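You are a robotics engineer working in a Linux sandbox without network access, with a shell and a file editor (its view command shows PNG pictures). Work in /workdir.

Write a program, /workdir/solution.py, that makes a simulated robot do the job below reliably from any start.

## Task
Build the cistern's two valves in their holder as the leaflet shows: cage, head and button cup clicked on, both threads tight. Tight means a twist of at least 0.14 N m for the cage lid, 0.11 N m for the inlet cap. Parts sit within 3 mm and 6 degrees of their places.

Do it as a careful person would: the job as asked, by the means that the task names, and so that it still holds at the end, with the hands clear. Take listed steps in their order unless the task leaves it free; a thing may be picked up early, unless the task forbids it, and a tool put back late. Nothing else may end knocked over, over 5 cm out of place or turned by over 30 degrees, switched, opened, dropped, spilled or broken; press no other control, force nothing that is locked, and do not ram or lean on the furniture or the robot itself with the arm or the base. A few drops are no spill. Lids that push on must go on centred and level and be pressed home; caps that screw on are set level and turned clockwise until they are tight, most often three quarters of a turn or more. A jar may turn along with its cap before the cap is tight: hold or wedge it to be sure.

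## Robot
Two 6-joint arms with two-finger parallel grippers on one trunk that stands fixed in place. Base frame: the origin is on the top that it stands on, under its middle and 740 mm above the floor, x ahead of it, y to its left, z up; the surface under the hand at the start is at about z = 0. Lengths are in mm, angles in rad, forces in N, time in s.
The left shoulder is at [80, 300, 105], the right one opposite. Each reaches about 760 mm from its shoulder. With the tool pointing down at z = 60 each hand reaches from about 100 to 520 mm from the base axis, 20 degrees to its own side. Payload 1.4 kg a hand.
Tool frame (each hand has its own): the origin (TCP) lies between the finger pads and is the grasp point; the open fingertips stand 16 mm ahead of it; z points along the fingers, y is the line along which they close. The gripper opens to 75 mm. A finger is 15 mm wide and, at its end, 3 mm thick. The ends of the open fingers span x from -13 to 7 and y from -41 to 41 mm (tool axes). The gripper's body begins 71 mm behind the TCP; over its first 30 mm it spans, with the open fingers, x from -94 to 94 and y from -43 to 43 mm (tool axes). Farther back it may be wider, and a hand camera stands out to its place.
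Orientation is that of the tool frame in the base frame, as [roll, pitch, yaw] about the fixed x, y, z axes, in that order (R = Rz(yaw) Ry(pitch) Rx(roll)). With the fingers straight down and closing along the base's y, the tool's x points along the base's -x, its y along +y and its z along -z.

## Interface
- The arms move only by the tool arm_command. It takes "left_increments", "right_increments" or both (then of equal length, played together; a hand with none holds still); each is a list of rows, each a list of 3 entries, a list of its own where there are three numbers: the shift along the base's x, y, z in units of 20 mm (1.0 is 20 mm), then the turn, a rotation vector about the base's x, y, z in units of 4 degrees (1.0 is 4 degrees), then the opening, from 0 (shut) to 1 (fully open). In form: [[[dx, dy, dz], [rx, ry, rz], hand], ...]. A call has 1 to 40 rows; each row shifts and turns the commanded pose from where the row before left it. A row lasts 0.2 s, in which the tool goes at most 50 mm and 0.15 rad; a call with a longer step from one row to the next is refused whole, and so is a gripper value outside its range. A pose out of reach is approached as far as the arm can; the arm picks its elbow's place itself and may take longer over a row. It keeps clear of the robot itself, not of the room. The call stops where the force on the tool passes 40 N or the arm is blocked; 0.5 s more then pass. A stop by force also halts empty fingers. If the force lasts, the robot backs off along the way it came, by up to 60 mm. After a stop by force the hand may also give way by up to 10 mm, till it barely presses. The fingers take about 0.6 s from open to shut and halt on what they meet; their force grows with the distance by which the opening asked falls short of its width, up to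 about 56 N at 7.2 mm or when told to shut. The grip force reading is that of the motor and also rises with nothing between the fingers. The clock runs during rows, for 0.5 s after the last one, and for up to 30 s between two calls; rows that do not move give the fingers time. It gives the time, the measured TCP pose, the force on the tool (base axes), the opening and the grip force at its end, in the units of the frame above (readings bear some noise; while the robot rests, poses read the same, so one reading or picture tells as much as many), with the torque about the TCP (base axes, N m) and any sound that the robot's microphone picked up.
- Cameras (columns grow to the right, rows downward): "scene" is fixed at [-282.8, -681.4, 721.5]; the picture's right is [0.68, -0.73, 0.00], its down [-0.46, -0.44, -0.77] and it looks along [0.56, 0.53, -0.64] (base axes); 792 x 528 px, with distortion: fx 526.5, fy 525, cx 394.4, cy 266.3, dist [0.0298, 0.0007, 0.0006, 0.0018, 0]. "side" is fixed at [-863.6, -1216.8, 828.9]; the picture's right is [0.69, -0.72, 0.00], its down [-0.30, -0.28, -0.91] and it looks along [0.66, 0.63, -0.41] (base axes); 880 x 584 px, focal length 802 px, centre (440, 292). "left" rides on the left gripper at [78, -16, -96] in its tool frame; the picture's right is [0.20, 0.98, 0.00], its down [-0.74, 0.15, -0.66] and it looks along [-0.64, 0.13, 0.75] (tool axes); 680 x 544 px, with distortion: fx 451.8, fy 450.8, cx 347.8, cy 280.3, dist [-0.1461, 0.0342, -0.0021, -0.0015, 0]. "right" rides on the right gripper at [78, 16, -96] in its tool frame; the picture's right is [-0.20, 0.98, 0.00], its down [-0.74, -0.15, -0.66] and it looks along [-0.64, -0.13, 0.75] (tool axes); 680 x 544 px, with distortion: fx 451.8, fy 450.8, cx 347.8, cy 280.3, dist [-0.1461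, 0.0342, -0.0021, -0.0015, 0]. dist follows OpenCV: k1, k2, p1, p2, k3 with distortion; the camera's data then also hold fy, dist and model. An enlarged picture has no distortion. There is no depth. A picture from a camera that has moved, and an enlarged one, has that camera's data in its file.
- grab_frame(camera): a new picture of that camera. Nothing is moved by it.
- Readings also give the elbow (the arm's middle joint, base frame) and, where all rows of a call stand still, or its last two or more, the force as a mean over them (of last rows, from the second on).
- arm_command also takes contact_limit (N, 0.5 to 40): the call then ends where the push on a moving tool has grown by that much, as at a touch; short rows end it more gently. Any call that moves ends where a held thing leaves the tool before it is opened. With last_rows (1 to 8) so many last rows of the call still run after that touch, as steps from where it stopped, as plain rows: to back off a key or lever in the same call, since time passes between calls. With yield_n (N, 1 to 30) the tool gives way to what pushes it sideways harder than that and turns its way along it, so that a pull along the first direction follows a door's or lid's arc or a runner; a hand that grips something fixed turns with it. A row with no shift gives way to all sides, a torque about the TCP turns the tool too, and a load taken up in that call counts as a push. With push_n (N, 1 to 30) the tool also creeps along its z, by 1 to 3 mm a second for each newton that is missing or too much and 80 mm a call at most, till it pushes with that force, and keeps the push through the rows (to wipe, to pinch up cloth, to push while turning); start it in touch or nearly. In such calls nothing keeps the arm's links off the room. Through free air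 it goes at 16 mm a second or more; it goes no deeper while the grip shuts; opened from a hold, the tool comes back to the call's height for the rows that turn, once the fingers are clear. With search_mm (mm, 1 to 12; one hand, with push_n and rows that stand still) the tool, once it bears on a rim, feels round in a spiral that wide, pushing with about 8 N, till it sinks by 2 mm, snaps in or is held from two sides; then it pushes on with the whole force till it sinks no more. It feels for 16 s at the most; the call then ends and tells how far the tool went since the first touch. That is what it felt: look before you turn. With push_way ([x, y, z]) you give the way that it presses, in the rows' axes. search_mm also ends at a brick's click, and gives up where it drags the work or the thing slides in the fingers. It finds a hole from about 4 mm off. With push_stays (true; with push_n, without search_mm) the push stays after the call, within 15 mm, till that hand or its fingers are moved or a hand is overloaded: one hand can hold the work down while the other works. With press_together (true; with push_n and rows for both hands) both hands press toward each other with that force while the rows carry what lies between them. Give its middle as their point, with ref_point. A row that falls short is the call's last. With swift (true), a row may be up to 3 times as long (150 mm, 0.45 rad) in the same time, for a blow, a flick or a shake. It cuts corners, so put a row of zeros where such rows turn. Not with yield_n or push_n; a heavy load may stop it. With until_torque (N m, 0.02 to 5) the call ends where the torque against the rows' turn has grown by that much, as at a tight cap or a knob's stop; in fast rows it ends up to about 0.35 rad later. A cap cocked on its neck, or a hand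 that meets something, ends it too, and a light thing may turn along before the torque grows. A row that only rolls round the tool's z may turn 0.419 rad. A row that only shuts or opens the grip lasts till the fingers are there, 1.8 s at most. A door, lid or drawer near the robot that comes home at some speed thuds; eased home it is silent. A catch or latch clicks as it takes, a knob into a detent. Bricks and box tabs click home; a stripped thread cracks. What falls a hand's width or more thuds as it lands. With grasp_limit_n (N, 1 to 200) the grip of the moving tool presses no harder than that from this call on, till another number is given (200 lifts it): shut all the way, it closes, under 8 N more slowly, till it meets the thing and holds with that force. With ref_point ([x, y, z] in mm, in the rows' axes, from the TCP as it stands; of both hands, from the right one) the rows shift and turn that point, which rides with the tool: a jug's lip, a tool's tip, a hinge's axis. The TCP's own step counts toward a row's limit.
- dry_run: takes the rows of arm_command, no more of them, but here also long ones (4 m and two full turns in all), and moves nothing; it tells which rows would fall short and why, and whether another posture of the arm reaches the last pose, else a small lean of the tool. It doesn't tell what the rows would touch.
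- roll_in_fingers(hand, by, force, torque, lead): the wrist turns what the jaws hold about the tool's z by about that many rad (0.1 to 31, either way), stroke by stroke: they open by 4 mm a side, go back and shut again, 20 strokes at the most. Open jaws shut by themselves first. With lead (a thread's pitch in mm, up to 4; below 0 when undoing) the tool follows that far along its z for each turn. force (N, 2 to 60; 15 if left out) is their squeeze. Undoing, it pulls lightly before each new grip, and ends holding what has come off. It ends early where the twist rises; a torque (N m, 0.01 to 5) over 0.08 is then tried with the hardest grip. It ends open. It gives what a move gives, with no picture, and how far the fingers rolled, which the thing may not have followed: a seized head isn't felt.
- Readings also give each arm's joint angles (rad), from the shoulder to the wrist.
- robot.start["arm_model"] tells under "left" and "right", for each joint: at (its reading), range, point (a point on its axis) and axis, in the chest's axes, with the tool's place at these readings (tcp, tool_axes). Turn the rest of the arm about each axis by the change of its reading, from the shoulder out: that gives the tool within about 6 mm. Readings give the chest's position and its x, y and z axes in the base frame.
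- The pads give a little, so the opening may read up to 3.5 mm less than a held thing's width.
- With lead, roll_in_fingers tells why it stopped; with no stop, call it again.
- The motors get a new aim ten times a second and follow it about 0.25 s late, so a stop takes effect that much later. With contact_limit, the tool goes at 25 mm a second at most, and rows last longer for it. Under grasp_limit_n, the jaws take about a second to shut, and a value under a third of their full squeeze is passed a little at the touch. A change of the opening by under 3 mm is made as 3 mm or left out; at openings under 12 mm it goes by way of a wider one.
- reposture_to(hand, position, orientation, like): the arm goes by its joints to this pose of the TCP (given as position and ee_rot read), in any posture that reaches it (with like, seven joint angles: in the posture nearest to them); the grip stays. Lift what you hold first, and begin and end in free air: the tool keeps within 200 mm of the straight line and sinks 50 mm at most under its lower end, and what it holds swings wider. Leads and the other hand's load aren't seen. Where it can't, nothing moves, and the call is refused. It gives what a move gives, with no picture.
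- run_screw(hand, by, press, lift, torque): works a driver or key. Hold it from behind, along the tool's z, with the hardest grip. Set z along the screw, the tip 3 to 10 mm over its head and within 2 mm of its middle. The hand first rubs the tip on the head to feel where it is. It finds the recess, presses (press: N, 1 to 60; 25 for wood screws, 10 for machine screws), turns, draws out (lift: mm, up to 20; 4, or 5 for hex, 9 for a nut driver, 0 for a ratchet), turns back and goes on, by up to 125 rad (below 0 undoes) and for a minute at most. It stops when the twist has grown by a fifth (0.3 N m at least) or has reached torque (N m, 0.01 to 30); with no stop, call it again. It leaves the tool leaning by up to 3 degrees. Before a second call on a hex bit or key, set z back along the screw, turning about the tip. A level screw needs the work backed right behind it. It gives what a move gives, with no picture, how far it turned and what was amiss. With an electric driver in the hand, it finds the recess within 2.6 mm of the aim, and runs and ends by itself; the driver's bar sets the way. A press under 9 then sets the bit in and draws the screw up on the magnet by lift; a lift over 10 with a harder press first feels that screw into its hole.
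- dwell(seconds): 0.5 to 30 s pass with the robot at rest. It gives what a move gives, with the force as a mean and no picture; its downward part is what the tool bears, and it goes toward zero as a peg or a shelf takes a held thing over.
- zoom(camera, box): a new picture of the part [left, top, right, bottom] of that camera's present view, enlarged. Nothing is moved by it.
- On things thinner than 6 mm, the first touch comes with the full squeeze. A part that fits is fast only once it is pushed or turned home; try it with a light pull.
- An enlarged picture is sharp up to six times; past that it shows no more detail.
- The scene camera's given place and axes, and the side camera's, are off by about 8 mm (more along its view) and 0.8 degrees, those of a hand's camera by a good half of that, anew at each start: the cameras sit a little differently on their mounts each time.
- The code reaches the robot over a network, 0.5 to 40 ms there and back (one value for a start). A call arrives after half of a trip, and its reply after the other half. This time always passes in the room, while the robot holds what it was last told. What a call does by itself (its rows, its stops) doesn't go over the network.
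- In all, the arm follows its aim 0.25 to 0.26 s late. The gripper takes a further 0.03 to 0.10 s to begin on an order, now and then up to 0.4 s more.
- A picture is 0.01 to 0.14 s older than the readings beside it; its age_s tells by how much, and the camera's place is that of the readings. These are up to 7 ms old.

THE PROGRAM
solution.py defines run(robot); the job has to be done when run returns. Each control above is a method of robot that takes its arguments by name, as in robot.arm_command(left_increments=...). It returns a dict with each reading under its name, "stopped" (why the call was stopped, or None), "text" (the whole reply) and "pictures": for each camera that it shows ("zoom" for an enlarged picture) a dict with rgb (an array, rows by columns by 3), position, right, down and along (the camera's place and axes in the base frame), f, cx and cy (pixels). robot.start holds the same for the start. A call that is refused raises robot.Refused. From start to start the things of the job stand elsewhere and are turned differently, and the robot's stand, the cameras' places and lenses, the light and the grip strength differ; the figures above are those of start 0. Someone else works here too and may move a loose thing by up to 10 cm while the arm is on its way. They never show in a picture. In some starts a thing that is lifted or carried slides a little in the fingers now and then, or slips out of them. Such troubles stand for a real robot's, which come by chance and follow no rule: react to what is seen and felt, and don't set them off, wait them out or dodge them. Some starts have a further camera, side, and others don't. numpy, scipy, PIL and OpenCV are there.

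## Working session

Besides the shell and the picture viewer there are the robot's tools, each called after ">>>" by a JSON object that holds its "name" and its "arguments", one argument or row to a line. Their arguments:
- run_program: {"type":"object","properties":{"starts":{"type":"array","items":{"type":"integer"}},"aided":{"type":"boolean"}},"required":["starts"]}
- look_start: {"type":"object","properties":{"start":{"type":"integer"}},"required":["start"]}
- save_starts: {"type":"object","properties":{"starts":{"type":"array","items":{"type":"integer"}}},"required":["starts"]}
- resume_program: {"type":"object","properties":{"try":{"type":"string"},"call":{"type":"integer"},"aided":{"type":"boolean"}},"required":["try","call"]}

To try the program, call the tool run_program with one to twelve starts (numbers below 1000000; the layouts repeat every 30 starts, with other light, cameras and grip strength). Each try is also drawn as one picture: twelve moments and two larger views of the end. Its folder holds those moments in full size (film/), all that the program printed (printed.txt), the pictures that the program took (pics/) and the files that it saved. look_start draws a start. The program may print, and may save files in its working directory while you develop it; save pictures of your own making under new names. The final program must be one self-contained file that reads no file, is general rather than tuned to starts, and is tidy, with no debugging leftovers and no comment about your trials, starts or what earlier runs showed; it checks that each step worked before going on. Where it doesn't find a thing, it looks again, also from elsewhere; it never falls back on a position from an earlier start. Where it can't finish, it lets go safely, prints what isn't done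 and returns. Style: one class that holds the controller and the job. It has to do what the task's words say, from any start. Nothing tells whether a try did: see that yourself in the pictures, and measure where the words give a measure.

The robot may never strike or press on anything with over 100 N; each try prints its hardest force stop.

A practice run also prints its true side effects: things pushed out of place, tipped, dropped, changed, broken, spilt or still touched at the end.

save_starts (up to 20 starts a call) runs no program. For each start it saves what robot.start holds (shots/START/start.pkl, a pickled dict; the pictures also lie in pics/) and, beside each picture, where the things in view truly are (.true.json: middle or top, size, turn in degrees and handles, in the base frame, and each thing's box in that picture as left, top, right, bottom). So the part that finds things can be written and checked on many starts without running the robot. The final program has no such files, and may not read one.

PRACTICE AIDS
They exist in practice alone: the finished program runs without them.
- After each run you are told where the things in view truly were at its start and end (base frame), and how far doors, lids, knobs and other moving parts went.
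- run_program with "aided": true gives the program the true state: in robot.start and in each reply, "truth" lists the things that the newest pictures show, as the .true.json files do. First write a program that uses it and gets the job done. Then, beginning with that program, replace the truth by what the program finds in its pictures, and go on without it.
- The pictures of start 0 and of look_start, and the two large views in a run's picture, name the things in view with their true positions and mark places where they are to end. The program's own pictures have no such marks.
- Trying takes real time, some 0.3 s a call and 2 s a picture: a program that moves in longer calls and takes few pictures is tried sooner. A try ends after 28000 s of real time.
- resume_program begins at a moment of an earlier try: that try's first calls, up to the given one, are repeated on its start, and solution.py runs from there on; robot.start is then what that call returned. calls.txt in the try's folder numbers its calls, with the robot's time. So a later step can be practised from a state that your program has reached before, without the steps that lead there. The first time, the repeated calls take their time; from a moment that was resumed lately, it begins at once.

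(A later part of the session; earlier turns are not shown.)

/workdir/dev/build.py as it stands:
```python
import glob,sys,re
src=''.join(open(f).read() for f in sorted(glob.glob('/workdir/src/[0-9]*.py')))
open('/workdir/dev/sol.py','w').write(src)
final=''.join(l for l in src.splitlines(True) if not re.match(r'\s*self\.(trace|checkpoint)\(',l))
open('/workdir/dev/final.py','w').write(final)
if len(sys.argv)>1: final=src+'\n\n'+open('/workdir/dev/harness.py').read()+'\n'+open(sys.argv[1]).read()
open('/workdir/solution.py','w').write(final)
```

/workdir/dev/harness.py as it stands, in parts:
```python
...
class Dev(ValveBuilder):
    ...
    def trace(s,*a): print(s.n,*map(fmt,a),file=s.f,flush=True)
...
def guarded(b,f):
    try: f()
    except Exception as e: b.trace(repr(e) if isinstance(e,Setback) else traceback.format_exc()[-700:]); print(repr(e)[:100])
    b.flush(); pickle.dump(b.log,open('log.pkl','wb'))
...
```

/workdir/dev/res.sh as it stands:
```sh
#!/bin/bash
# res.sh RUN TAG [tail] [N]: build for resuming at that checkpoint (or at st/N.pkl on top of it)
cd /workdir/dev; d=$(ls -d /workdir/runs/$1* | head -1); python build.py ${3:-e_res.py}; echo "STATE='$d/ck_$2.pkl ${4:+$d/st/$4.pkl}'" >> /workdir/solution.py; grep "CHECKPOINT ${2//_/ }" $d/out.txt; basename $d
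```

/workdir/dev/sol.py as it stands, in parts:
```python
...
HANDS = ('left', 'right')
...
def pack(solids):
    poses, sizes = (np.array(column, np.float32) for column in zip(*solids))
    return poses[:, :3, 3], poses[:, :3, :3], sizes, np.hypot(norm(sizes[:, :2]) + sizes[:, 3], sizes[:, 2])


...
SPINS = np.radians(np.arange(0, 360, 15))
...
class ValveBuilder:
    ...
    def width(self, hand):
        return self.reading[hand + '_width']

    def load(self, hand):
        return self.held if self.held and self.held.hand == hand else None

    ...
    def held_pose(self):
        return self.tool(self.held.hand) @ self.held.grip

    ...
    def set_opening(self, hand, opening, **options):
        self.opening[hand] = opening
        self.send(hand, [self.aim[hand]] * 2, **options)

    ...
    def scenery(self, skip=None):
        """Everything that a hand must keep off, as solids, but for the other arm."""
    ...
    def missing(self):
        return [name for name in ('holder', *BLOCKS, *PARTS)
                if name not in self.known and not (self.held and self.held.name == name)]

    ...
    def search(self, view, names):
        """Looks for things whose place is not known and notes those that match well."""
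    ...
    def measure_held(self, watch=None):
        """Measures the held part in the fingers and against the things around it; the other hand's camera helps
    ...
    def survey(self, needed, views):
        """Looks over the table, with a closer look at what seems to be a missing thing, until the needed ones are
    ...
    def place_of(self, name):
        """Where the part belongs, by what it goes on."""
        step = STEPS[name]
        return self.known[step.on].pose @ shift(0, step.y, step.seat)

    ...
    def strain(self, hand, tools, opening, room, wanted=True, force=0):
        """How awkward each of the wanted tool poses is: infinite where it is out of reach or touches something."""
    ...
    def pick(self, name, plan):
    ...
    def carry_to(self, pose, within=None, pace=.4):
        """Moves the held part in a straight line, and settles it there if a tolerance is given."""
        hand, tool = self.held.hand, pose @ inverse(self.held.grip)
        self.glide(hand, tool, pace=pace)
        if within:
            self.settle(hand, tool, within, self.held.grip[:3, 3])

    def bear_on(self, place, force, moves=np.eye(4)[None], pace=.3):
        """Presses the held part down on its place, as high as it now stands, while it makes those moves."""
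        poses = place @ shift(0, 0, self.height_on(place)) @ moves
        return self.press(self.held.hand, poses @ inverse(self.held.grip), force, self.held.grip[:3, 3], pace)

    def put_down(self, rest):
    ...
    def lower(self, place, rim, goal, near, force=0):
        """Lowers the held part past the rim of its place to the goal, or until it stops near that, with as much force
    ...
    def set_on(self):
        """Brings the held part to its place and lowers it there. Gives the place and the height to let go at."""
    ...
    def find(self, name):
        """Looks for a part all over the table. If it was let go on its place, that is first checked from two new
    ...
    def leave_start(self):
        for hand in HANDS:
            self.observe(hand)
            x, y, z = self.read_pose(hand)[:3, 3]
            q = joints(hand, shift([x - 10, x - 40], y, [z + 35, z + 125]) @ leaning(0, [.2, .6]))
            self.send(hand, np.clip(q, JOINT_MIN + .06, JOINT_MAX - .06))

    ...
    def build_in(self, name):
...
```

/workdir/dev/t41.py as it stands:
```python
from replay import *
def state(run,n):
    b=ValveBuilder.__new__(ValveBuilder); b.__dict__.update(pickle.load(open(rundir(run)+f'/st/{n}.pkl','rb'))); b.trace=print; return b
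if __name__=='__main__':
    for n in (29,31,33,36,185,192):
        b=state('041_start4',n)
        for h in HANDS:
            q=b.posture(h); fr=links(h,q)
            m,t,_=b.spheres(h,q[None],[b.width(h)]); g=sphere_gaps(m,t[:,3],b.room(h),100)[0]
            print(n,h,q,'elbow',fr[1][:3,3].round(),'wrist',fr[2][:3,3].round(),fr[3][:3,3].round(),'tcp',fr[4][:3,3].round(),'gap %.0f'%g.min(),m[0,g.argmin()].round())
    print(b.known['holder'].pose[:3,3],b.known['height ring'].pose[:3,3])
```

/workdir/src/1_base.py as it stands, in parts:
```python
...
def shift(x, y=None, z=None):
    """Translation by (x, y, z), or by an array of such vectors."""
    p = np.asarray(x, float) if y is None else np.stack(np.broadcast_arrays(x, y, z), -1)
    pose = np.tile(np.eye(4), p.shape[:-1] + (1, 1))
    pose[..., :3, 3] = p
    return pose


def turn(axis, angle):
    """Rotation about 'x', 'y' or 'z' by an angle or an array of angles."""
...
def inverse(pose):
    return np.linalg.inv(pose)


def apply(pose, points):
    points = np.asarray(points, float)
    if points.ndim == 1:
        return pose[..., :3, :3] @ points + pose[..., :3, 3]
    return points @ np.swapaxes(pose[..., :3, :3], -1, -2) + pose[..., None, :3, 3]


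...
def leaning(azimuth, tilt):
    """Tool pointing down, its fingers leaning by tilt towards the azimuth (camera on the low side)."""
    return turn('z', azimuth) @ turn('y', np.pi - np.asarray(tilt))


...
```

```bash
cd /workdir/runs; cat > ../dev/seal.py <<'EOF'
import sys,glob,re
for d in sorted(g for r in sys.argv[1:] for g in glob.glob('/workdir/runs/%s*'%r)):
    t=open(d+'/out.txt').read()
    if 'CHECKPOINT height ring' in t: t=t.split('CHECKPOINT height ring')[1]
    t=t.split('CHECKPOINT flush seal')[0]; o=[]
    for l in t.split('\n')[:75]:
        if m:=re.search(r'plan flush seal cost \S+ (\w)\w+ h\d+ (t\S+)',l): o.append('\n   '+m[1]+m[2])
        elif m:=re.search(r'gripped (\S+) \S+ (\S+)',l): o.append('g%.1f'%float(m[1]))
        elif m:=re.search(r'(start|lower) (\S+) \[(.*)\] (\S+)',l): x=list(map(float,m[3].split())); o.append('%s%.0f:%.0f'%(m[1][0],float(m[2]),x[2]))
        elif m:=re.search(r'  off deg\[(.*)\] mm\[(.*)\]',l): a=list(map(float,m[1].split())); o.append('OFF %.0fd z%s'%((a[0]**2+a[1]**2)**.5,m[2].split()[2]))
        elif m:=re.search(r'held.*off (\S+) (\S+) (\S+) (\S+)',l): o.append('(%s,%s,%s)'%m.groups()[1:]) if float(m[4])<115 else 0
        elif 'SETBACK' in l: o.append('SB')
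    print(d[-11:],*o)
EOF
python ../dev/seal.py 048 049 | cut -c1-420
```

```text
048_start20 
   lt45 g14.4 (0.5,-2.6,105.8) (-0.1,-1.7,106.1) (-0.3,-0.5,106.2) s2:105 s5:104 s8:103 s10:98 s12:90 s14:84 s16:75 l6:77 l10:76 l14:68 l10:56 l11:43 l11:28 l12:13 l11:-2 OFF 1d z-0.8
048_start21 
   rt45 g13.6 (0.7,-1.3,106.1) (0.0,-0.4,105.8) s2:106 s5:106 s8:103 s10:101 s12:96 s14:92 s16:89 s18:83 s20:73 l6:76 l10:75 l14:74 l18:63 l13:53 l15:39 l16:24 l16:8 l15:-1 OFF 0d z-0.3
048_start22 
   lt45 g16.9 (-1.2,-1.7,106.3) (1.1,-0.7,107.0) (-0.4,-0.2,106.6) s2:99 s5:99 s8:97 s10:94 s12:92 s14:90 s16:84 s18:76 l6:81 l10:80 l14:77 l12:76 l16:76 l20:72 l19:69 l21:68 l25:67 l29:66 OFF 5d z78.2 SB 
   lt55 g17.9 s2:78 l6:78 l5:78 l9:76 l13:73 l12:73 l16:70 l14:67 l16:62 l17:56 l18:43 l17:29 l18:13 l18:-3 OFF 0d z-0.3
048_start23 
   rt45 g15.4 (0.1,-0.6,106.3) s2:99 s5:98 s8:92 s10:91 s12:90 s14:90 s16:89 s18:88 s20:86 l6:94 l10:92 l14:92 l18:91 l22:85 l19:85 l23:84 l27:84 l31:83 OFF 10d z94.2 SB 
   rt55 SB 
   rt55 g18.5 s2:95 s5:94 s8:93 s10:91 s12:87 s14:79 l6:80 l10:78 l9:76 l13:74 l12:73 l14:66 l13:64 l18:61 l19:57 l21:56 l25:56 l29:55 OFF 5d z66.5 SB 
   rt65 g18.5 s2:66 l6:66 l5:65 l9:64 l13:60 l11:58 l14:50 l13:41 l15:33 l19:28 l22:-0 OFF 0d z-0.3
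048_start25 
   rt45 g17.0 (-0.7,-0.3,106.2) s2:99 s5:98 s8:97 s10:93 s12:91 s14:89 s16:88 s18:84 s20:75 l6:78 l10:77 l14:75 l18:69 l15:57 l14:43 l15:28 l15:14 l16:-3 OFF 0d z-0.5
/048_start5 
   lt45 g14.5 (0.3,0.9,107.2) s2:102 s5:99 s8:98 s10:97 s12:95 s14:94 s16:94 s18:93 s20:92 l6:101 l10:99 l14:98 l13:97 l17:96 l21:93 l20:92 l22:90 l24:89 l28:88 l32:87 OFF 27d z95.5 SB 
   lt65 g17.7 s2:96 s5:94 s8:92 s10:89 s12:83 s14:72 l6:73 l5:73 l9:71 l13:65 l10:57 l11:44 l12:30 l12:14 l12:-1 OFF 0d z-0.1
/048_start6 
   rt45 g17.0 
   lt45 g17.0 (-0.2,-0.5,105.9) s2:98 s5:98 s8:96 s10:92 s12:90 s14:89 s16:89 s18:84 s20:73 l6:76 l10:75 l14:74 l18:69 l15:61 l16:47 l16:34 l16:19 l17:2 l16:-3 OFF 0d z-0.9
/048_start9 
   rt45 g16.8 (0.6,-0.5,106.0) s2:99 SB OFF 1d z99. SB 
   rt55 g17.8 s2:99 s5:98 s8:96 s10:94 s12:92 s14:90 s16:87 s18:79 l6:84 l10:83 l14:81 l13:80 l17:79 l21:73 l18:73 l22:66 l19:65 l23:57 l19:48 l21:31 l20:15 l20:0 OFF 0d z-0.8
/049_start1 
   lt35 g13.0 
   rt45 g15.1 (0.1,0.6,105.6) s2:105 s5:104 s8:103 s10:100 s12:97 s14:90 s16:88 s18:84 s20:75 l6:77 l10:77 l14:75 l18:69 l15:56 l14:42 l15:28 l15:12 l15:3 l17:1 OFF 1d z-0.3
049_start10 
   lt45 g16.7 (1.5,0.7,105.1) (0.8,1.0,105.5) (0.2,2.0,106.0) s2:104 s5:104 s8:102 s10:100 s12:98 s14:96 s16:96 s18:95 s20:95 l6:100 l5:99 l9:98 l13:97 l17:96 l21:92 l19:89 l21:88 l25:88 l29:86 OFF 15d z92.5 SB 
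   lt65 g17.9 s2:92 s5:92 s8:90 s10:86 s12:79 l6:81 l5:79 l9:78 l13:67 l7:56 l9:43 l10:28 l10:12 l10:-2 SB OFF 0d z-0.6
049_start11 g6.0 (-1.8,3.8,27.9) (-2.0,-0.2,8.5) (-1.6,-1.0,7.7) (-1.3,-0.8,7.7) l0:2 l0:0 OFF 0d z1.5 g8.8 (-0.6,-2.4,27.9) (-1.2,-0.8,6.8) (-0.1,0.7,6.9) l0:1 OFF 0d z1.3 g24.8 (0.1,-3.5,52.9) (-2.0,-2.5,34.8) (-1.3,-1.0,35.1) SB SB SB SB SB SB SB SB SB SB
049_start12 
   rt45 g16.2 (0.4,0.6,105.3) s2:100 s5:99 s8:95 s10:90 s12:85 s14:76 l6:77 l10:72 l8:61 l7:47 l7:34 l8:18 l8:4 l8:-1 OFF 0d z-0.6
049_start13 
   rt45 g12.1 (-0.6,0.6,106.2) s2:107 s5:106 s8:103 s10:100 s12:92 s14:90 s16:86 s18:84 s20:82 l6:85 l10:84 l9:83 l13:82 l12:77 l13:69 l13:60 l15:39 l12:30 l15:14 l14:-1 OFF 0d z-0.3
049_start14 
   rt45 g13.7 (0.4,0.9,105.7) s2:105 s5:105 s8:104 s10:101 s12:99 s14:94 s16:90 s18:87 s20:82 l6:85 l10:84 l14:83 l18:82 l22:77 l19:66 l19:54 l21:38 l20:22 l20:6 l19:-0 OFF 1d z-0.1
049_start15 
   rt45 g15.6 (-0.4,0.1,106.5) s2:99 s5:98 s8:92 s10:91 s12:91 s14:90 s16:90 s18:89 s20:86 l6:93 l10:92 l14:92 l18:88 l16:88 l20:86 l24:85 l24:85 l28:84 l32:83 OFF 35d z96.2 SB 
   rt55 g18.4 (-4.9,-4.9,105.2) s2:105 s5:105 s8:104 s10:103 s12:101 s14:99 s16:95 s18:25 SB SB SB
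049_start16 
   lt45 g15.3 (-1.0,1.0,106.4) (-0.2,0.3,106.5) s2:105 s5:105 s8:104 s10:103 s12:100 s14:99 s16:98 s18:95 s20:89 l6:74 l4:73 l8:73 l12:72 l16:70 l15:66 l16:58 l16:45 l16:31 l16:16 l16:0 OFF 0d z-0.5
049_start17 
   rt45 g14.0 (-0.5,0.1,106.3) SB (5.2,-0.6,113.2) s2:115 SB SB SB SB SB SB SB SB SB
049_start18 
   lt45 g15.7 (-1.8,-0.3,106.1) (-1.9,-0.8,106.1) (-1.7,-0.9,106.0) s2:106 s5:106 s8:105 s10:100 s12:92 s14:89 s16:88 s18:88 s20:87 l6:93 l10:92 l14:91 l18:90 l22:84 l19:84 l23:84 l27:83 l31:82 OFF 23d z94.8 SB 
   lt55 g17.6 s2:95 s5:94 s8:93 s10:92 s12:91 s14:90 s16:87 s18:79 l6:82 l10:80 l14:76 l12:75 l15:74 l19:72 l18:69 l19:58 l17:37 l14:31 l19:18 l18:1 l17:-1 OFF 1d z-0.4
/049_start6 
   rt25 SB 
   rt45 g14.0 
   lt45 g12.4 (0.0,-0.7,108.6) s2:106 s5:106 s8:99 s10:97 s12:96 s14:96 s16:95 s18:93 s20:92 l6:99 l10:98 l14:97 l18:96 l22:90 l19:89 l23:89 l27:88 l31:87 OFF 6d z92.4 SB 
   lt55 SB OFF 5d z93.5 SB 
   lt55 SB OFF 16d z94.2 SB 
   lt55 g18.2 s2:94 s5:93 s8:92 s10:91 s12:90 s14:89 s16:86 s18:85 s20:85 l6:91 l10:90 l14:88 l18:87 l22:84 l21:81 l22:80 l26:79 l30:78 OFF 12d z92.4 SB
/049_start8 
   rt45 g11.6 (-0.0,-2.4,105.4) (0.9,-1.6,105.8) (-0.0,-0.4,106.7) s2:104 s5:103 s8:100 s10:98 s12:92 s14:80 l6:79 l3:78 l7:77 l11:73 l9:62 l8:49 l9:32 l8:18 l9:4 l9:-2 OFF 0d z-1.
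```

```bash
cd /workdir/dev; cat mv.py; cat lg.py; ls ../runs/049_start15/v | awk '$1>"0244" && $1<"0345"' | tr '\n' ' '; python mv.py 049_start15 247 318 lz,r
```

```text
import sys; from mont import *
run=sys.argv[1]; run=glob.glob(f'/workdir/runs/{run}*')[0] if '/' not in run else run
a,b=(int(sys.argv[2]),int(sys.argv[3])) if len(sys.argv)>3 else (0,9999)
fs=[f for f in sorted(glob.glob(run+'/v/*.jpg')) if a<=int(f.split('/')[-1][:4])<=b]
if len(sys.argv)>4: fs=[f for f in fs if f.endswith(tuple(x+'.jpg' for x in sys.argv[4].split(',')))]
n=len(fs); cols=2 if n<=4 else 3 if n<=9 else 4 if n<=16 else 6 if n<=36 else 8; w=min(680,1640//cols)
mont([cv2.imread(f)[:480,:,::-1] for f in fs],[f.split('/')[-1][:-4] for f in fs],cols,w,w*480//680); print(n)
import sys,pickle,glob
from sol import *
np.set_printoptions(precision=1,suppress=True,linewidth=200)
run=glob.glob(f'/workdir/runs/{sys.argv[1]}*')[0]; a,b=int(sys.argv[2]),int(sys.argv[3])
for l in pickle.load(open(run+'/log.pkl','rb')):
    if a<=l['n']<=b:
        r=l['r']; k=l['args']
        if l['control']!='arm_command': print(l['n'],l['control'],k.get('camera')); continue
        h='left' if 'left_increments' in k else 'right'; rows=k[h+'_increments']
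        aim=forward(h,l['aim'][h]); p=np.array(r[h+'_position'])
        print(l['n'],'/'.join(l['where'][-4:-1]),h[0],len(rows),'pos',p,'aim-pos',aim[:3,3]-p,'F',np.array(r[h+'_ft_force']),'w %.1f/%.0f g%.0f'%(r[h+'_width'],rows[-1][2]*75,r[h+'_grip_force']),r['stopped'] or '')
0244r.jpg 0246r.jpg 0247lz.jpg 0251r.jpg 0252lz.jpg 0279lz.jpg 0280r.jpg 0282r.jpg 0284r.jpg 0290r.jpg 0292r.jpg 0293lz.jpg 0300r.jpg 0301lz.jpg 0308r.jpg 0309lz.jpg 0316r.jpg 0317lz.jpg 0333l.jpg 0336r.jpg 0337lz.jpg 0338rz.jpg 0340r.jpg 0342r.jpg 0344r.jpg 16
```

View /workdir/pics/m1.png

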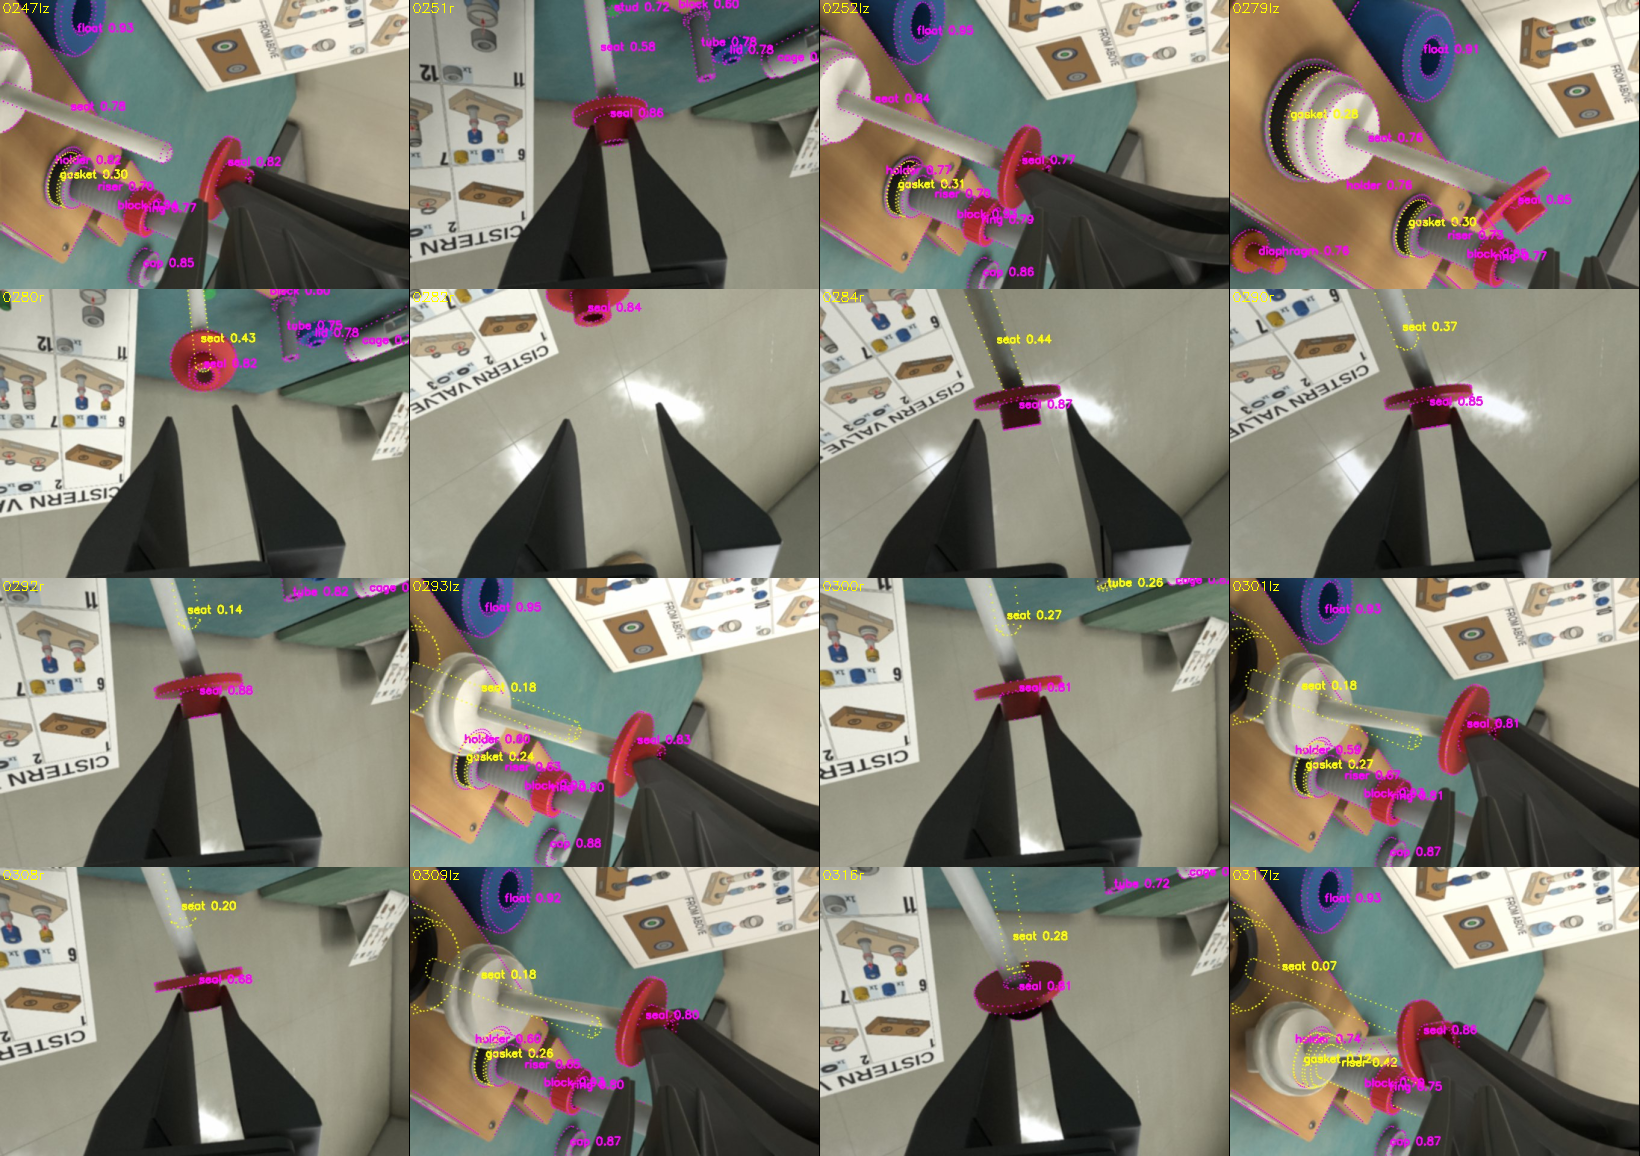

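```bash
cd /workdir/dev; for s in 13 14 17 15; do grep -B1 -m1 "start 2" ../runs/049_start$s/out.txt | cut -c1-100; done; n=$(grep -m1 "start 2 " ../runs/049_start14/out.txt | cut -d' ' -f1); python lg.py 049_start14 $((n-7)) $((n+12)); python lg.py 049_start17 226 236;  python lg.py 049_start15 250 258; sed -n '/^def pad_point/,/^def grasps/p' ../src/3_more.py
```

```text
331  held r 0.81 lz 0.80 dg 0.6d 0.4 off 0.7d -0.6 0.6 106.2
333   start 2 [  2.6   1.4 106.7] 17.60
208  held r 0.83 lz 0.78 dg 0.2d 0.2 off 0.5d 0.4 0.9 105.7
210   start 2 [  1.4   1.2 105.4] 17.90
263  held r 0.46 lz 0.25 dg 0.0d 0.0 off 4.2d 12.0 -0.5 116.9
265   start 2 [ -7.   13.8 115.3] 17.80
252  held r 0.86 lz 0.77 dg 0.1d 0.1 off 0.3d -0.4 0.1 106.5
254   start 2 [-0.5 -0.  99.4] 15.60
203 set_on/bring_over/travel r 12 pos [ 389.3 -259.2  217.9] aim-pos [ 1.6 -0.3 -0.2] F [-0.7 -0.4 -1.3] w 13.7/0 g9 
204 grab_frame right
205 zoom left
206 line_up/carry_to/glide r 2 pos [ 391.2 -258.1  196.8] aim-pos [-0.4 -0.4 -0.3] F [ 1.4 -0.1  1.2] w 13.7/0 g9 
207 grab_frame right
208 zoom left
209 insert/push_down/set_opening r 2 pos [ 390.8 -257.9  196.8] aim-pos [ 0.  -0.6 -0.3] F [2.1 0.2 0. ] w 17.9/17 g6 
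210 push_down/carry_to/glide r 2 pos [ 391.5 -258.3  195.9] aim-pos [-0.7 -1.7 -6.5] F [ 0.2 -1.3  2.9] w 17.9/17 g7 
211 push_down/bear_on/press r 2 pos [ 391.2 -257.4  195.6] aim-pos [-4.3 -4.1 -8.5] F [ 3.3 -1.8  4.2] w 17.9/17 g6 
212 push_down/bear_on/press r 2 pos [ 391.  -258.4  194.3] aim-pos [-10.5  -5.8 -17.6] F [-0.5  0.3  4.7] w 17.9/17 g6 
213 push_down/bear_on/press r 2 pos [ 390.  -259.3  191.7] aim-pos [-16.4  -7.6 -26.2] F [ 0.7 -0.2  6.2] w 18.2/17 g7 
214 push_down/bear_on/press r 1 pos [ 389.5 -258.9  189. ] aim-pos [-20.9  -9.8 -32.3] F [ 0.6 -0.3  8.7] w 18.2/17 g7 
215 push_down/bear_on/press r 1 pos [ 388.3 -258.5  184.6] aim-pos [-25.  -11.9 -36.7] F [-1.   0.3  8.7] w 18.2/17 g7 
216 push_down/bear_on/press r 2 pos [ 388.1 -259.6  180.5] aim-pos [-30.6 -12.5 -42.9] F [ 0.9  0.6 13.9] w 18.2/17 g7 
217 push_down/bear_on/press r 2 pos [ 387.7 -259.2  177.1] aim-pos [-36.2 -14.6 -49.2] F [ 0.2  0.6 14.5] w 18.2/17 g6 
218 push_down/bear_on/press r 2 pos [ 387.4 -260.2  171.8] aim-pos [-42.1 -15.3 -52.6] F [-1.   0.8 15.1] w 18.2/17 g7 
219 push_down/bear_on/press r 8 pos [ 389.9 -259.6  175.1] aim-pos [ -3.5  -1.9 -10.4] F [ 0.8 -0.5  5.8] w 18.2/17 g7 
220 insert/push_down/set_opening r 2 pos [ 389.6 -258.2  175. ] aim-pos [ -3.2  -3.3 -10.3] F [-0.2 -0.4  2.8] w 22.1/23 g0 
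221 lower/bear_on/press r 2 pos [ 389.  -258.7  174.2] aim-pos [-12.3  -7.2 -20. ] F [ 2.8 -1.3  7. ] w 22.1/23 g0 
222 lower/bear_on/press r 2 pos [ 388.3 -258.6  173.4] aim-pos [-21.6 -10.8 -32.8] F [ 2.5 -0.7 11.5] w 22.1/23 g0 
226 line_up/carry_to/glide r 2 pos [379.5 -45.3 206.2] aim-pos [ 1.1 -1.   0.6] F [ 1.8  1.3 -0.1] w 14.0/0 g12 
227 line_up/carry_to/settle r 1 pos [379.8 -45.2 206.3] aim-pos [ 1.9 -0.9  0.4] F [-0.8 -3.5 -1.6] w 14.0/0 g13 
228 line_up/carry_to/settle r 1 pos [380.2 -45.9 207. ] aim-pos [ 1.7 -0.6 -0.3] F [-1.1 -1.1 -0.1] w 14.0/0 g12 
229 grab_frame right
230 zoom left
231 insert/push_down/set_opening r 2 pos [380.5 -45.8 207.5] aim-pos [ 1.4 -0.7 -0.8] F [-0.1  0.  -0.1] w 17.6/17 g3 
232 push_down/carry_to/glide r 2 pos [381.9 -45.5 206.9] aim-pos [-1.4 -0.9 -6.3] F [ 0.3 -0.8  2. ] w 17.2/17 g3 stopped in row 2 (right hand): the held thing left the tool; the commanded pose is now the measured one
233 reposture_to None
234 dwell None
235 build_in/lift/glide r 2 pos [382.1 -47.3 225.5] aim-pos [0.5 1.2 2.2] F [-0.9 -2.6 -2.8] w 17.6/17 g5 
236 grab_frame right
250 line_up/carry_to/settle r 1 pos [ 385.9 -258.6  195.9] aim-pos [2.1 0.9 0.3] F [-0.4 -0.2 -0.2] w 15.6/0 g10 
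251 grab_frame right
252 zoom left
253 insert/push_down/set_opening r 2 pos [ 385.9 -258.6  195.8] aim-pos [2.1 0.9 0.4] F [ 0.2 -0.2  0. ] w 15.6/17 g11 
254 push_down/carry_to/glide r 2 pos [ 385.7 -258.7  189.5] aim-pos [ 1.9  1.3 -0.6] F [ 2.6 -1.2  2.2] w 15.6/17 g10 
255 push_down/bear_on/press r 1 pos [ 385.1 -259.1  188.4] aim-pos [-1.6 -0.1 -7.7] F [ 0.3 -0.3  1.7] w 16.7/17 g15 
256 push_down/bear_on/press r 2 pos [ 384.2 -261.   182.4] aim-pos [ -7.5  -0.9 -13.3] F [ 2.2 -0.8  4.2] w 18.0/17 g12 
257 push_down/bear_on/press r 2 pos [ 383.8 -261.7  181.3] aim-pos [-14.8  -2.8 -28.3] F [-0.3 -0.5  9.3] w 18.0/17 g12 
258 push_down/bear_on/press r 1 pos [ 383.7 -262.   180.8] aim-pos [-19.9  -4.2 -35.2] F [ 1.1 -2.2 12.6] w 18.0/17 g12 
def pad_point(name):
    """Where a part's axis passes between the fingers: low parts are taken with the very tips."""
    tall = shape(name).height > 35.5 and name != 'inlet head'
    return np.array((2.5, 0, 12.3) if name in GASKETS else (-1, 0, 7) if name in PEGS else (-2, 0, 4) if tall else (1, 0, 10))


@lru_cache(None)
def grasps(name):
```

```bash
cd /workdir/dev; sed -n '/def measure_held/,/def viewpoints_among/p' ../src/5_see.py; sed -n '/def make_way/,$p' ../src/5_see.py; grep -n "^RELEASE\|^ABOVE\|^LIFT\|^SPINS" ../src/*.py
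```

```text
    def measure_held(self, watch=None):
        """Measures the held part in the fingers and against the things around it; the other hand's camera helps
        where it watches that point."""
        held, other = self.held, other_hand(self.held.hand)
        view = self.observe(held.hand)
        frame = view.tool @ self.grip_frame()
        narrowed = min(1, (self.width(held.hand) + .5) / held.width) if held.name in SOFT else 1
        squash = view.tool @ np.diag([1, narrowed, 1, 1]) @ inverse(view.tool)

        def fit_from(moves):
            fits = [fit_shape(view, held.name, frame @ twist(move) @ inverse(frame) @ view.tool @ held.grip, frame,
                              IN_HAND, self.obstacles(), squash=squash) for move in moves]
            return max(filter(None, fits), key=quality, default=None)

        fit = fit_from([np.zeros(6)])
        if not fit or quality(fit) < FOUND:
            a, x, z = np.mgrid[-1.5:1.51:.05, -9:9.1:3, -24:24.1:3].reshape(3, -1)
            moves = np.c_[0 * a, a, 0 * a, x, 0 * a, z]
            score = rank_poses(view, held.name, frame @ twist(moves) @ inverse(frame) @ view.tool @ held.grip,
                               matching(view, held.name))
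            slid = fit_from([*moves[np.argsort(.1 * abs(a) - score)[:6]],
                             *((0, a, 0, x, 0, z) for a in (-.15, 0, .15) for x in (-4, 4) for z in (-7, 0, 7))])
            if slid and quality(slid) > max(TRACKED, quality(fit) + .1 if fit else 0):
                fit, held.grip = slid, inverse(view.tool) @ slid.pose
        thing = self.add_thing(held.name, view.tool @ held.grip, (1, 1, 1, 100, 100, 100))
        carry = adjoint(inverse(held.grip @ shift(shape(held.name).middle)) @ self.grip_frame())
        self.note(view, thing, self.mount[held.hand] @ held.grip, np.zeros(6), carry * np.square(IN_HAND) @ carry.T)
        view.fits[held.name] = fit
        if fit and quality(fit) >= TRACKED:
            self.add_sighting(view, thing, fit)
        self.adjust(view)
        held.grip = inverse(view.tool) @ thing.pose
        if watch is not None and self.watching[other]:
            side = self.watch(other, watch)

            def fit_aside(start):
                return fit_shape(side, held.name, start, shift(start[:3, 3]), (.04, .04, .15, 3, 3, 3), self.obstacles(), 4,
                                 squash)

            side.fits[held.name] = fit = best_fit(fit_aside, side, thing.pose, (3.5,))
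            peg = rectangle(*[PEGS.get(held.name, 0)] * 2, 2, trim=-1)
            if fit and held.name in PEGS and hidden(side, apply(fit.pose, np.vstack(peg)[:, :3]), self.obstacles()).mean() < .65:
                side.fits[held.name] = fit = best_spin(fit_aside, fit)
                spun = unspun(thing.pose, fit.pose)
                if norm(change(spun, thing.pose)[:3]) > .12 and quality(fit) >= TRACKED:
                    thing = self.add_thing(held.name, spun, (1, 1, 1, 100, 100, 100))
                    self.note(view, thing, inverse(view.pose) @ spun, np.zeros(6), carry * np.square(IN_HAND) @ carry.T)
            if fit and quality(fit) >= TRACKED:
                self.add_sighting(side, thing, fit)
                self.adjust(side)
            self.play[held.hand] = view.shot.play
            self.place_view(view)
            held.grip = inverse(view.tool) @ thing.pose
        return thing

    # ------------------------------------------------------------ looking around

    def viewpoints_among(self, hand, q):
    def make_way(self, hand, tools, spot, radius=25, square=False):
        """Has the other hand wait clear of this one at those tool poses, where it sees a circle around the spot past
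        this hand at the first of them, and from another side than this hand's camera. A square peg's spin
        shows only when it is seen across a corner."""
        idle, postures = other_hand(hand), true_joints(hand, np.array(tools), self.errors[hand])
        keep_off = [s for q in postures for s in self.arm_solids(hand, q)]
        pool = self.viewpoints_for(idle, spot)
        cameras = np.r_[pool.cameras, [self.tool(idle) @ inverse(self.mount[idle])]]
        x, y, z = apply(inverse(cameras), spot).T
        sight, far = unit(cameras[:, :3, 3] - spot), norm(cameras[:, :3, 3] - spot)
        cost = 20 * (np.maximum(abs(x / z) - .45, 0) + np.maximum(abs(y / z + .3) - .15, 0)) + 100 * (z < 0)
        cost += 8 * (sight[:, 2] - .45) ** 2 + np.maximum(abs(far - 320) - 70, 0) / 80
        cost += 1.5 * (sight @ unit(apply(tools[0] @ inverse(self.mount[hand]), (0, 0, 0)) - spot)) ** 2
        cost += np.maximum(norm(cameras[:, :2, 3] - ARM_BASE[idle][:2]) - 250, 0) / 200
        if square:
            cost += 20 * np.maximum(abs(unit(sight @ self.known['holder'].pose[:3, :2])).max(1) - .9, 0)
        cost[:-1] += np.maximum(240 - pool.low, 0) / 100 + self.rng.uniform(0, self.boldness, len(pool.q))
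        cost[:-1] += travel_distance(pool.q, self.posture(idle)) / 1500
        some = np.r_[np.argsort(cost[:-1])[:1500:2], -1]
        middles, table, _ = self.spheres(hand, postures, np.full(len(postures), self.width(hand)), self.load(hand))
        stacks = [np.c_[apply(self.known[name].pose, part_spheres(name)[:, :3]), part_spheres(name)[:, 3]]
                  for name in self.built if norm(self.known[name].pose[:2, 3] - spot[:2]) > 60]
        shade = behind_spheres(cameras[some, :3, 3], spot + circle(radius, 0)[::int(radius / 2) + 1, :3],
                               np.vstack([np.c_[middles[0], table[:, 3]][table[:, 4] + abs(table[:, 5]) > 1], *stacks]))
        cost += 8
        cost[some] += 8 * (shade.mean(1) - 1)

        def leaves_room(q):
            return sphere_gaps(middles, table[:, 3], pack(self.arm_solids(idle, q)), table=False).min() > 12

        if not (self.watching[idle] and leaves_room(self.posture(idle)) and cost[-1] < np.sort(cost)[10] + 1.3):
            self.take_post(idle, pool.q, cost[:-1], keep_off, suits=leaves_room)
            self.send(idle, [self.aim[idle]] * 2)
            self.watching[idle] = self.observe(idle).shot

    def watch(self, hand, spot=None):
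        """Measures the known things in a new picture; a watching hand can enlarge a spot."""
        view = self.take_view(hand, spot)
        view.fits = self.follow(view)
        return view

../src/3_more.py:172:SPINS = np.radians(np.arange(0, 360, 15))
../src/3_more.py:173:LIFT, ABOVE = 45, 25        # a part is lifted this far, and carried to this far above where it meets its place
../src/3_more.py:174:RELEASE = 11                # the fingers open by this much to let go
```

```bash
cd /workdir/dev; export OMP_NUM_THREADS=1; cat > t53.py <<'EOF'
from t41 import *
import glob
name='flush seal'
for r in ['049_start%d'%s for s in (1,6,8,10,12,13,14,15,16,17,18)]+['048_start%d'%s for s in (5,9,20,21,22,23,25)]:
    b=load(r,'height_ring'); place=b.place_of(name); room=pack(b.scenery(name)); o=[]
    for tilt in (90,-47.4):
        for hand in HANDS:
            corner=(4.94,0,14.35) if tilt>0 else (-5.77,0,14.35)
            tools=turn('z',SPINS)@shift(10 if tilt>0 else -10,0,3.8)@leaning(0,np.radians(tilt))@shift(-np.array(corner))
            zs=np.arange(110,-1,-10); c=np.array([b.strain(hand,place@shift(0,0,z)@tools,23,room,force=20) for z in zs])
            ok=np.cumprod(c<4,0).sum(0); o.append('%s%d n%d to %s'%(hand[0],tilt,(ok>=4).sum(),zs[ok.max()-1] if ok.max() else '-'))
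    print(r,place[:2,3].round(),*o,sep=' | ')
EOF
python t53.py
cat > e_seal.py <<'EOF'
def seal_exp(b,robot):
    name='flush seal'; G=(8,20,40)[int(abs(robot.start['left_position'][0]*10))%3]
    plan=b.plan(name); b.pick(name,plan)
    if plan.rest is not None: b.put_down(plan.rest); plan=b.plan(name); b.pick(name,plan)
    held=b.held; hand=held.hand; b.trace('VARIANT',G,plan)
    place,drop=b.set_on()
    def pos(): return (inverse(place)@b.held_pose())[:3,3]
    b.carry_to(place@shift(0,0,100),pace=.15); b.trace('at tip',pos(),b.width(hand))
    b.set_opening(hand,23.6); b.carry_to(place@shift(0,0,98),.9); b.trace('opened',pos(),b.width(hand))
    b.measure_held(apply(place,(0,0,105)))
    b.set_opening(hand,0,grasp_limit_n=G); b.trace('regrip',pos(),b.width(hand))
    b.measure_held(apply(place,(0,0,105)))
    b.trace('RESULT',b.lower(place,np.inf,70,3.5,4)); b.bear_on(place,2); b.measure_held(apply(place,(0,0,75)))
    for g,goal in ((40,50),(20,30),(8,10)):
        b.set_opening(hand,23.6); b.set_opening(hand,0,grasp_limit_n=g)
        b.trace('RESULT',g,b.lower(place,np.inf,goal,3.5,6)); b.bear_on(place,2)
    b.measure_held(apply(place,(0,0,20)))
def job(b,robot):
    b.leave_start(); b.survey(['holder','large gasket','valve seat','flush seal'],36)
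    b.survey(b.missing(),12)
    for n in ('large gasket','valve seat'): b.build_in(n)
    if 'flush seal' not in b.known: b.find('flush seal')
    seal_exp(b,robot)
def run(robot):
    b=Dev(robot); guarded(b,lambda:job(b,robot))
EOF
python build.py e_seal.py
```

```text
Traceback (most recent call last):
  File "/workdir/dev/t53.py", line 5, in <module>
    b=load(r,'height_ring'); place=b.place_of(name); room=pack(b.scenery(name)); o=[]
  File "/workdir/dev/replay.py", line 28, in load
    b=ValveBuilder.__new__(ValveBuilder); b.__dict__.update(pickle.load(open(rundir(run)+f'/ck_{tag}.pkl','rb'))); b.robot=Replay(run); return b
                                                                        ~~~~^^^^^^^^^^^^^^^^^^^^^^^^^^^^^^^^^^^
FileNotFoundError: [Errno 2] No such file or directory: '/workdir/runs/049_start11/ck_height_ring.pkl'
```

```bash
cd /workdir/dev; export OMP_NUM_THREADS=1; grep -n "def rundir" -A2 replay.py; sed -i "s/glob.glob(\(f'[^']*'\))\[0\]/min(glob.glob(\1),key=len)/" replay.py lg.py mv.py; sed -i 's/ls -d \/workdir\/runs\/$1\* | head -1/ls -d \/workdir\/runs\/$1* | sort | head -1/' res.sh; grep -n "def rundir" -A1 replay.py; python t53.py
```

```text
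8:def rundir(run): return glob.glob(f'/workdir/runs/{run}*')[0]
9-class Replay:
10-    def __init__(s,run):
8:def rundir(run): return min(glob.glob(f'/workdir/runs/{run}*'),key=len)
9-class Replay:
049_start1 | [ 386. -261.] | l90 n2 to 50 | r90 n4 to 30 | l-47 n0 to - | r-47 n3 to 0
049_start6 | [456. 107.] | l90 n3 to 50 | r90 n4 to 30 | l-47 n2 to 0 | r-47 n0 to -
049_start8 | [ 387. -154.] | l90 n2 to 30 | r90 n5 to 30 | l-47 n0 to - | r-47 n2 to 10
049_start10 | [383. 153.] | l90 n6 to 30 | r90 n3 to 30 | l-47 n4 to 0 | r-47 n0 to -
049_start12 | [ 380. -156.] | l90 n3 to 30 | r90 n5 to 30 | l-47 n0 to - | r-47 n2 to 0
049_start13 | [340. -61.] | l90 n4 to 30 | r90 n2 to 30 | l-47 n1 to 0 | r-47 n2 to 30
049_start14 | [ 382. -253.] | l90 n1 to 60 | r90 n2 to 30 | l-47 n0 to - | r-47 n3 to 0
049_start15 | [ 389. -253.] | l90 n1 to 30 | r90 n4 to 30 | l-47 n0 to - | r-47 n3 to 0
049_start16 | [396. 241.] | l90 n4 to 30 | r90 n2 to 40 | l-47 n2 to 0 | r-47 n0 to -
049_start17 | [384. -62.] | l90 n5 to 30 | r90 n2 to 30 | l-47 n2 to 0 | r-47 n1 to 0
049_start18 | [384. 141.] | l90 n4 to 30 | r90 n3 to 30 | l-47 n2 to 0 | r-47 n0 to -
048_start5 | [379. 157.] | l90 n6 to 30 | r90 n2 to 30 | l-47 n4 to 0 | r-47 n0 to -
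048_start9 | [ 389. -156.] | l90 n4 to 30 | r90 n4 to 30 | l-47 n0 to - | r-47 n1 to 0
048_start20 | [383. 346.] | l90 n4 to 30 | r90 n0 to - | l-47 n3 to 0 | r-47 n0 to -
048_start21 | [ 395. -157.] | l90 n3 to 30 | r90 n5 to 30 | l-47 n0 to - | r-47 n2 to 0
048_start22 | [383. 151.] | l90 n4 to 40 | r90 n2 to 30 | l-47 n3 to 0 | r-47 n0 to -
048_start23 | [ 331. -109.] | l90 n5 to 50 | r90 n3 to 40 | l-47 n2 to 0 | r-47 n1 to 0
048_start25 | [ 390. -151.] | l90 n2 to 30 | r90 n4 to 30 | l-47 n0 to - | r-47 n2 to 0
```

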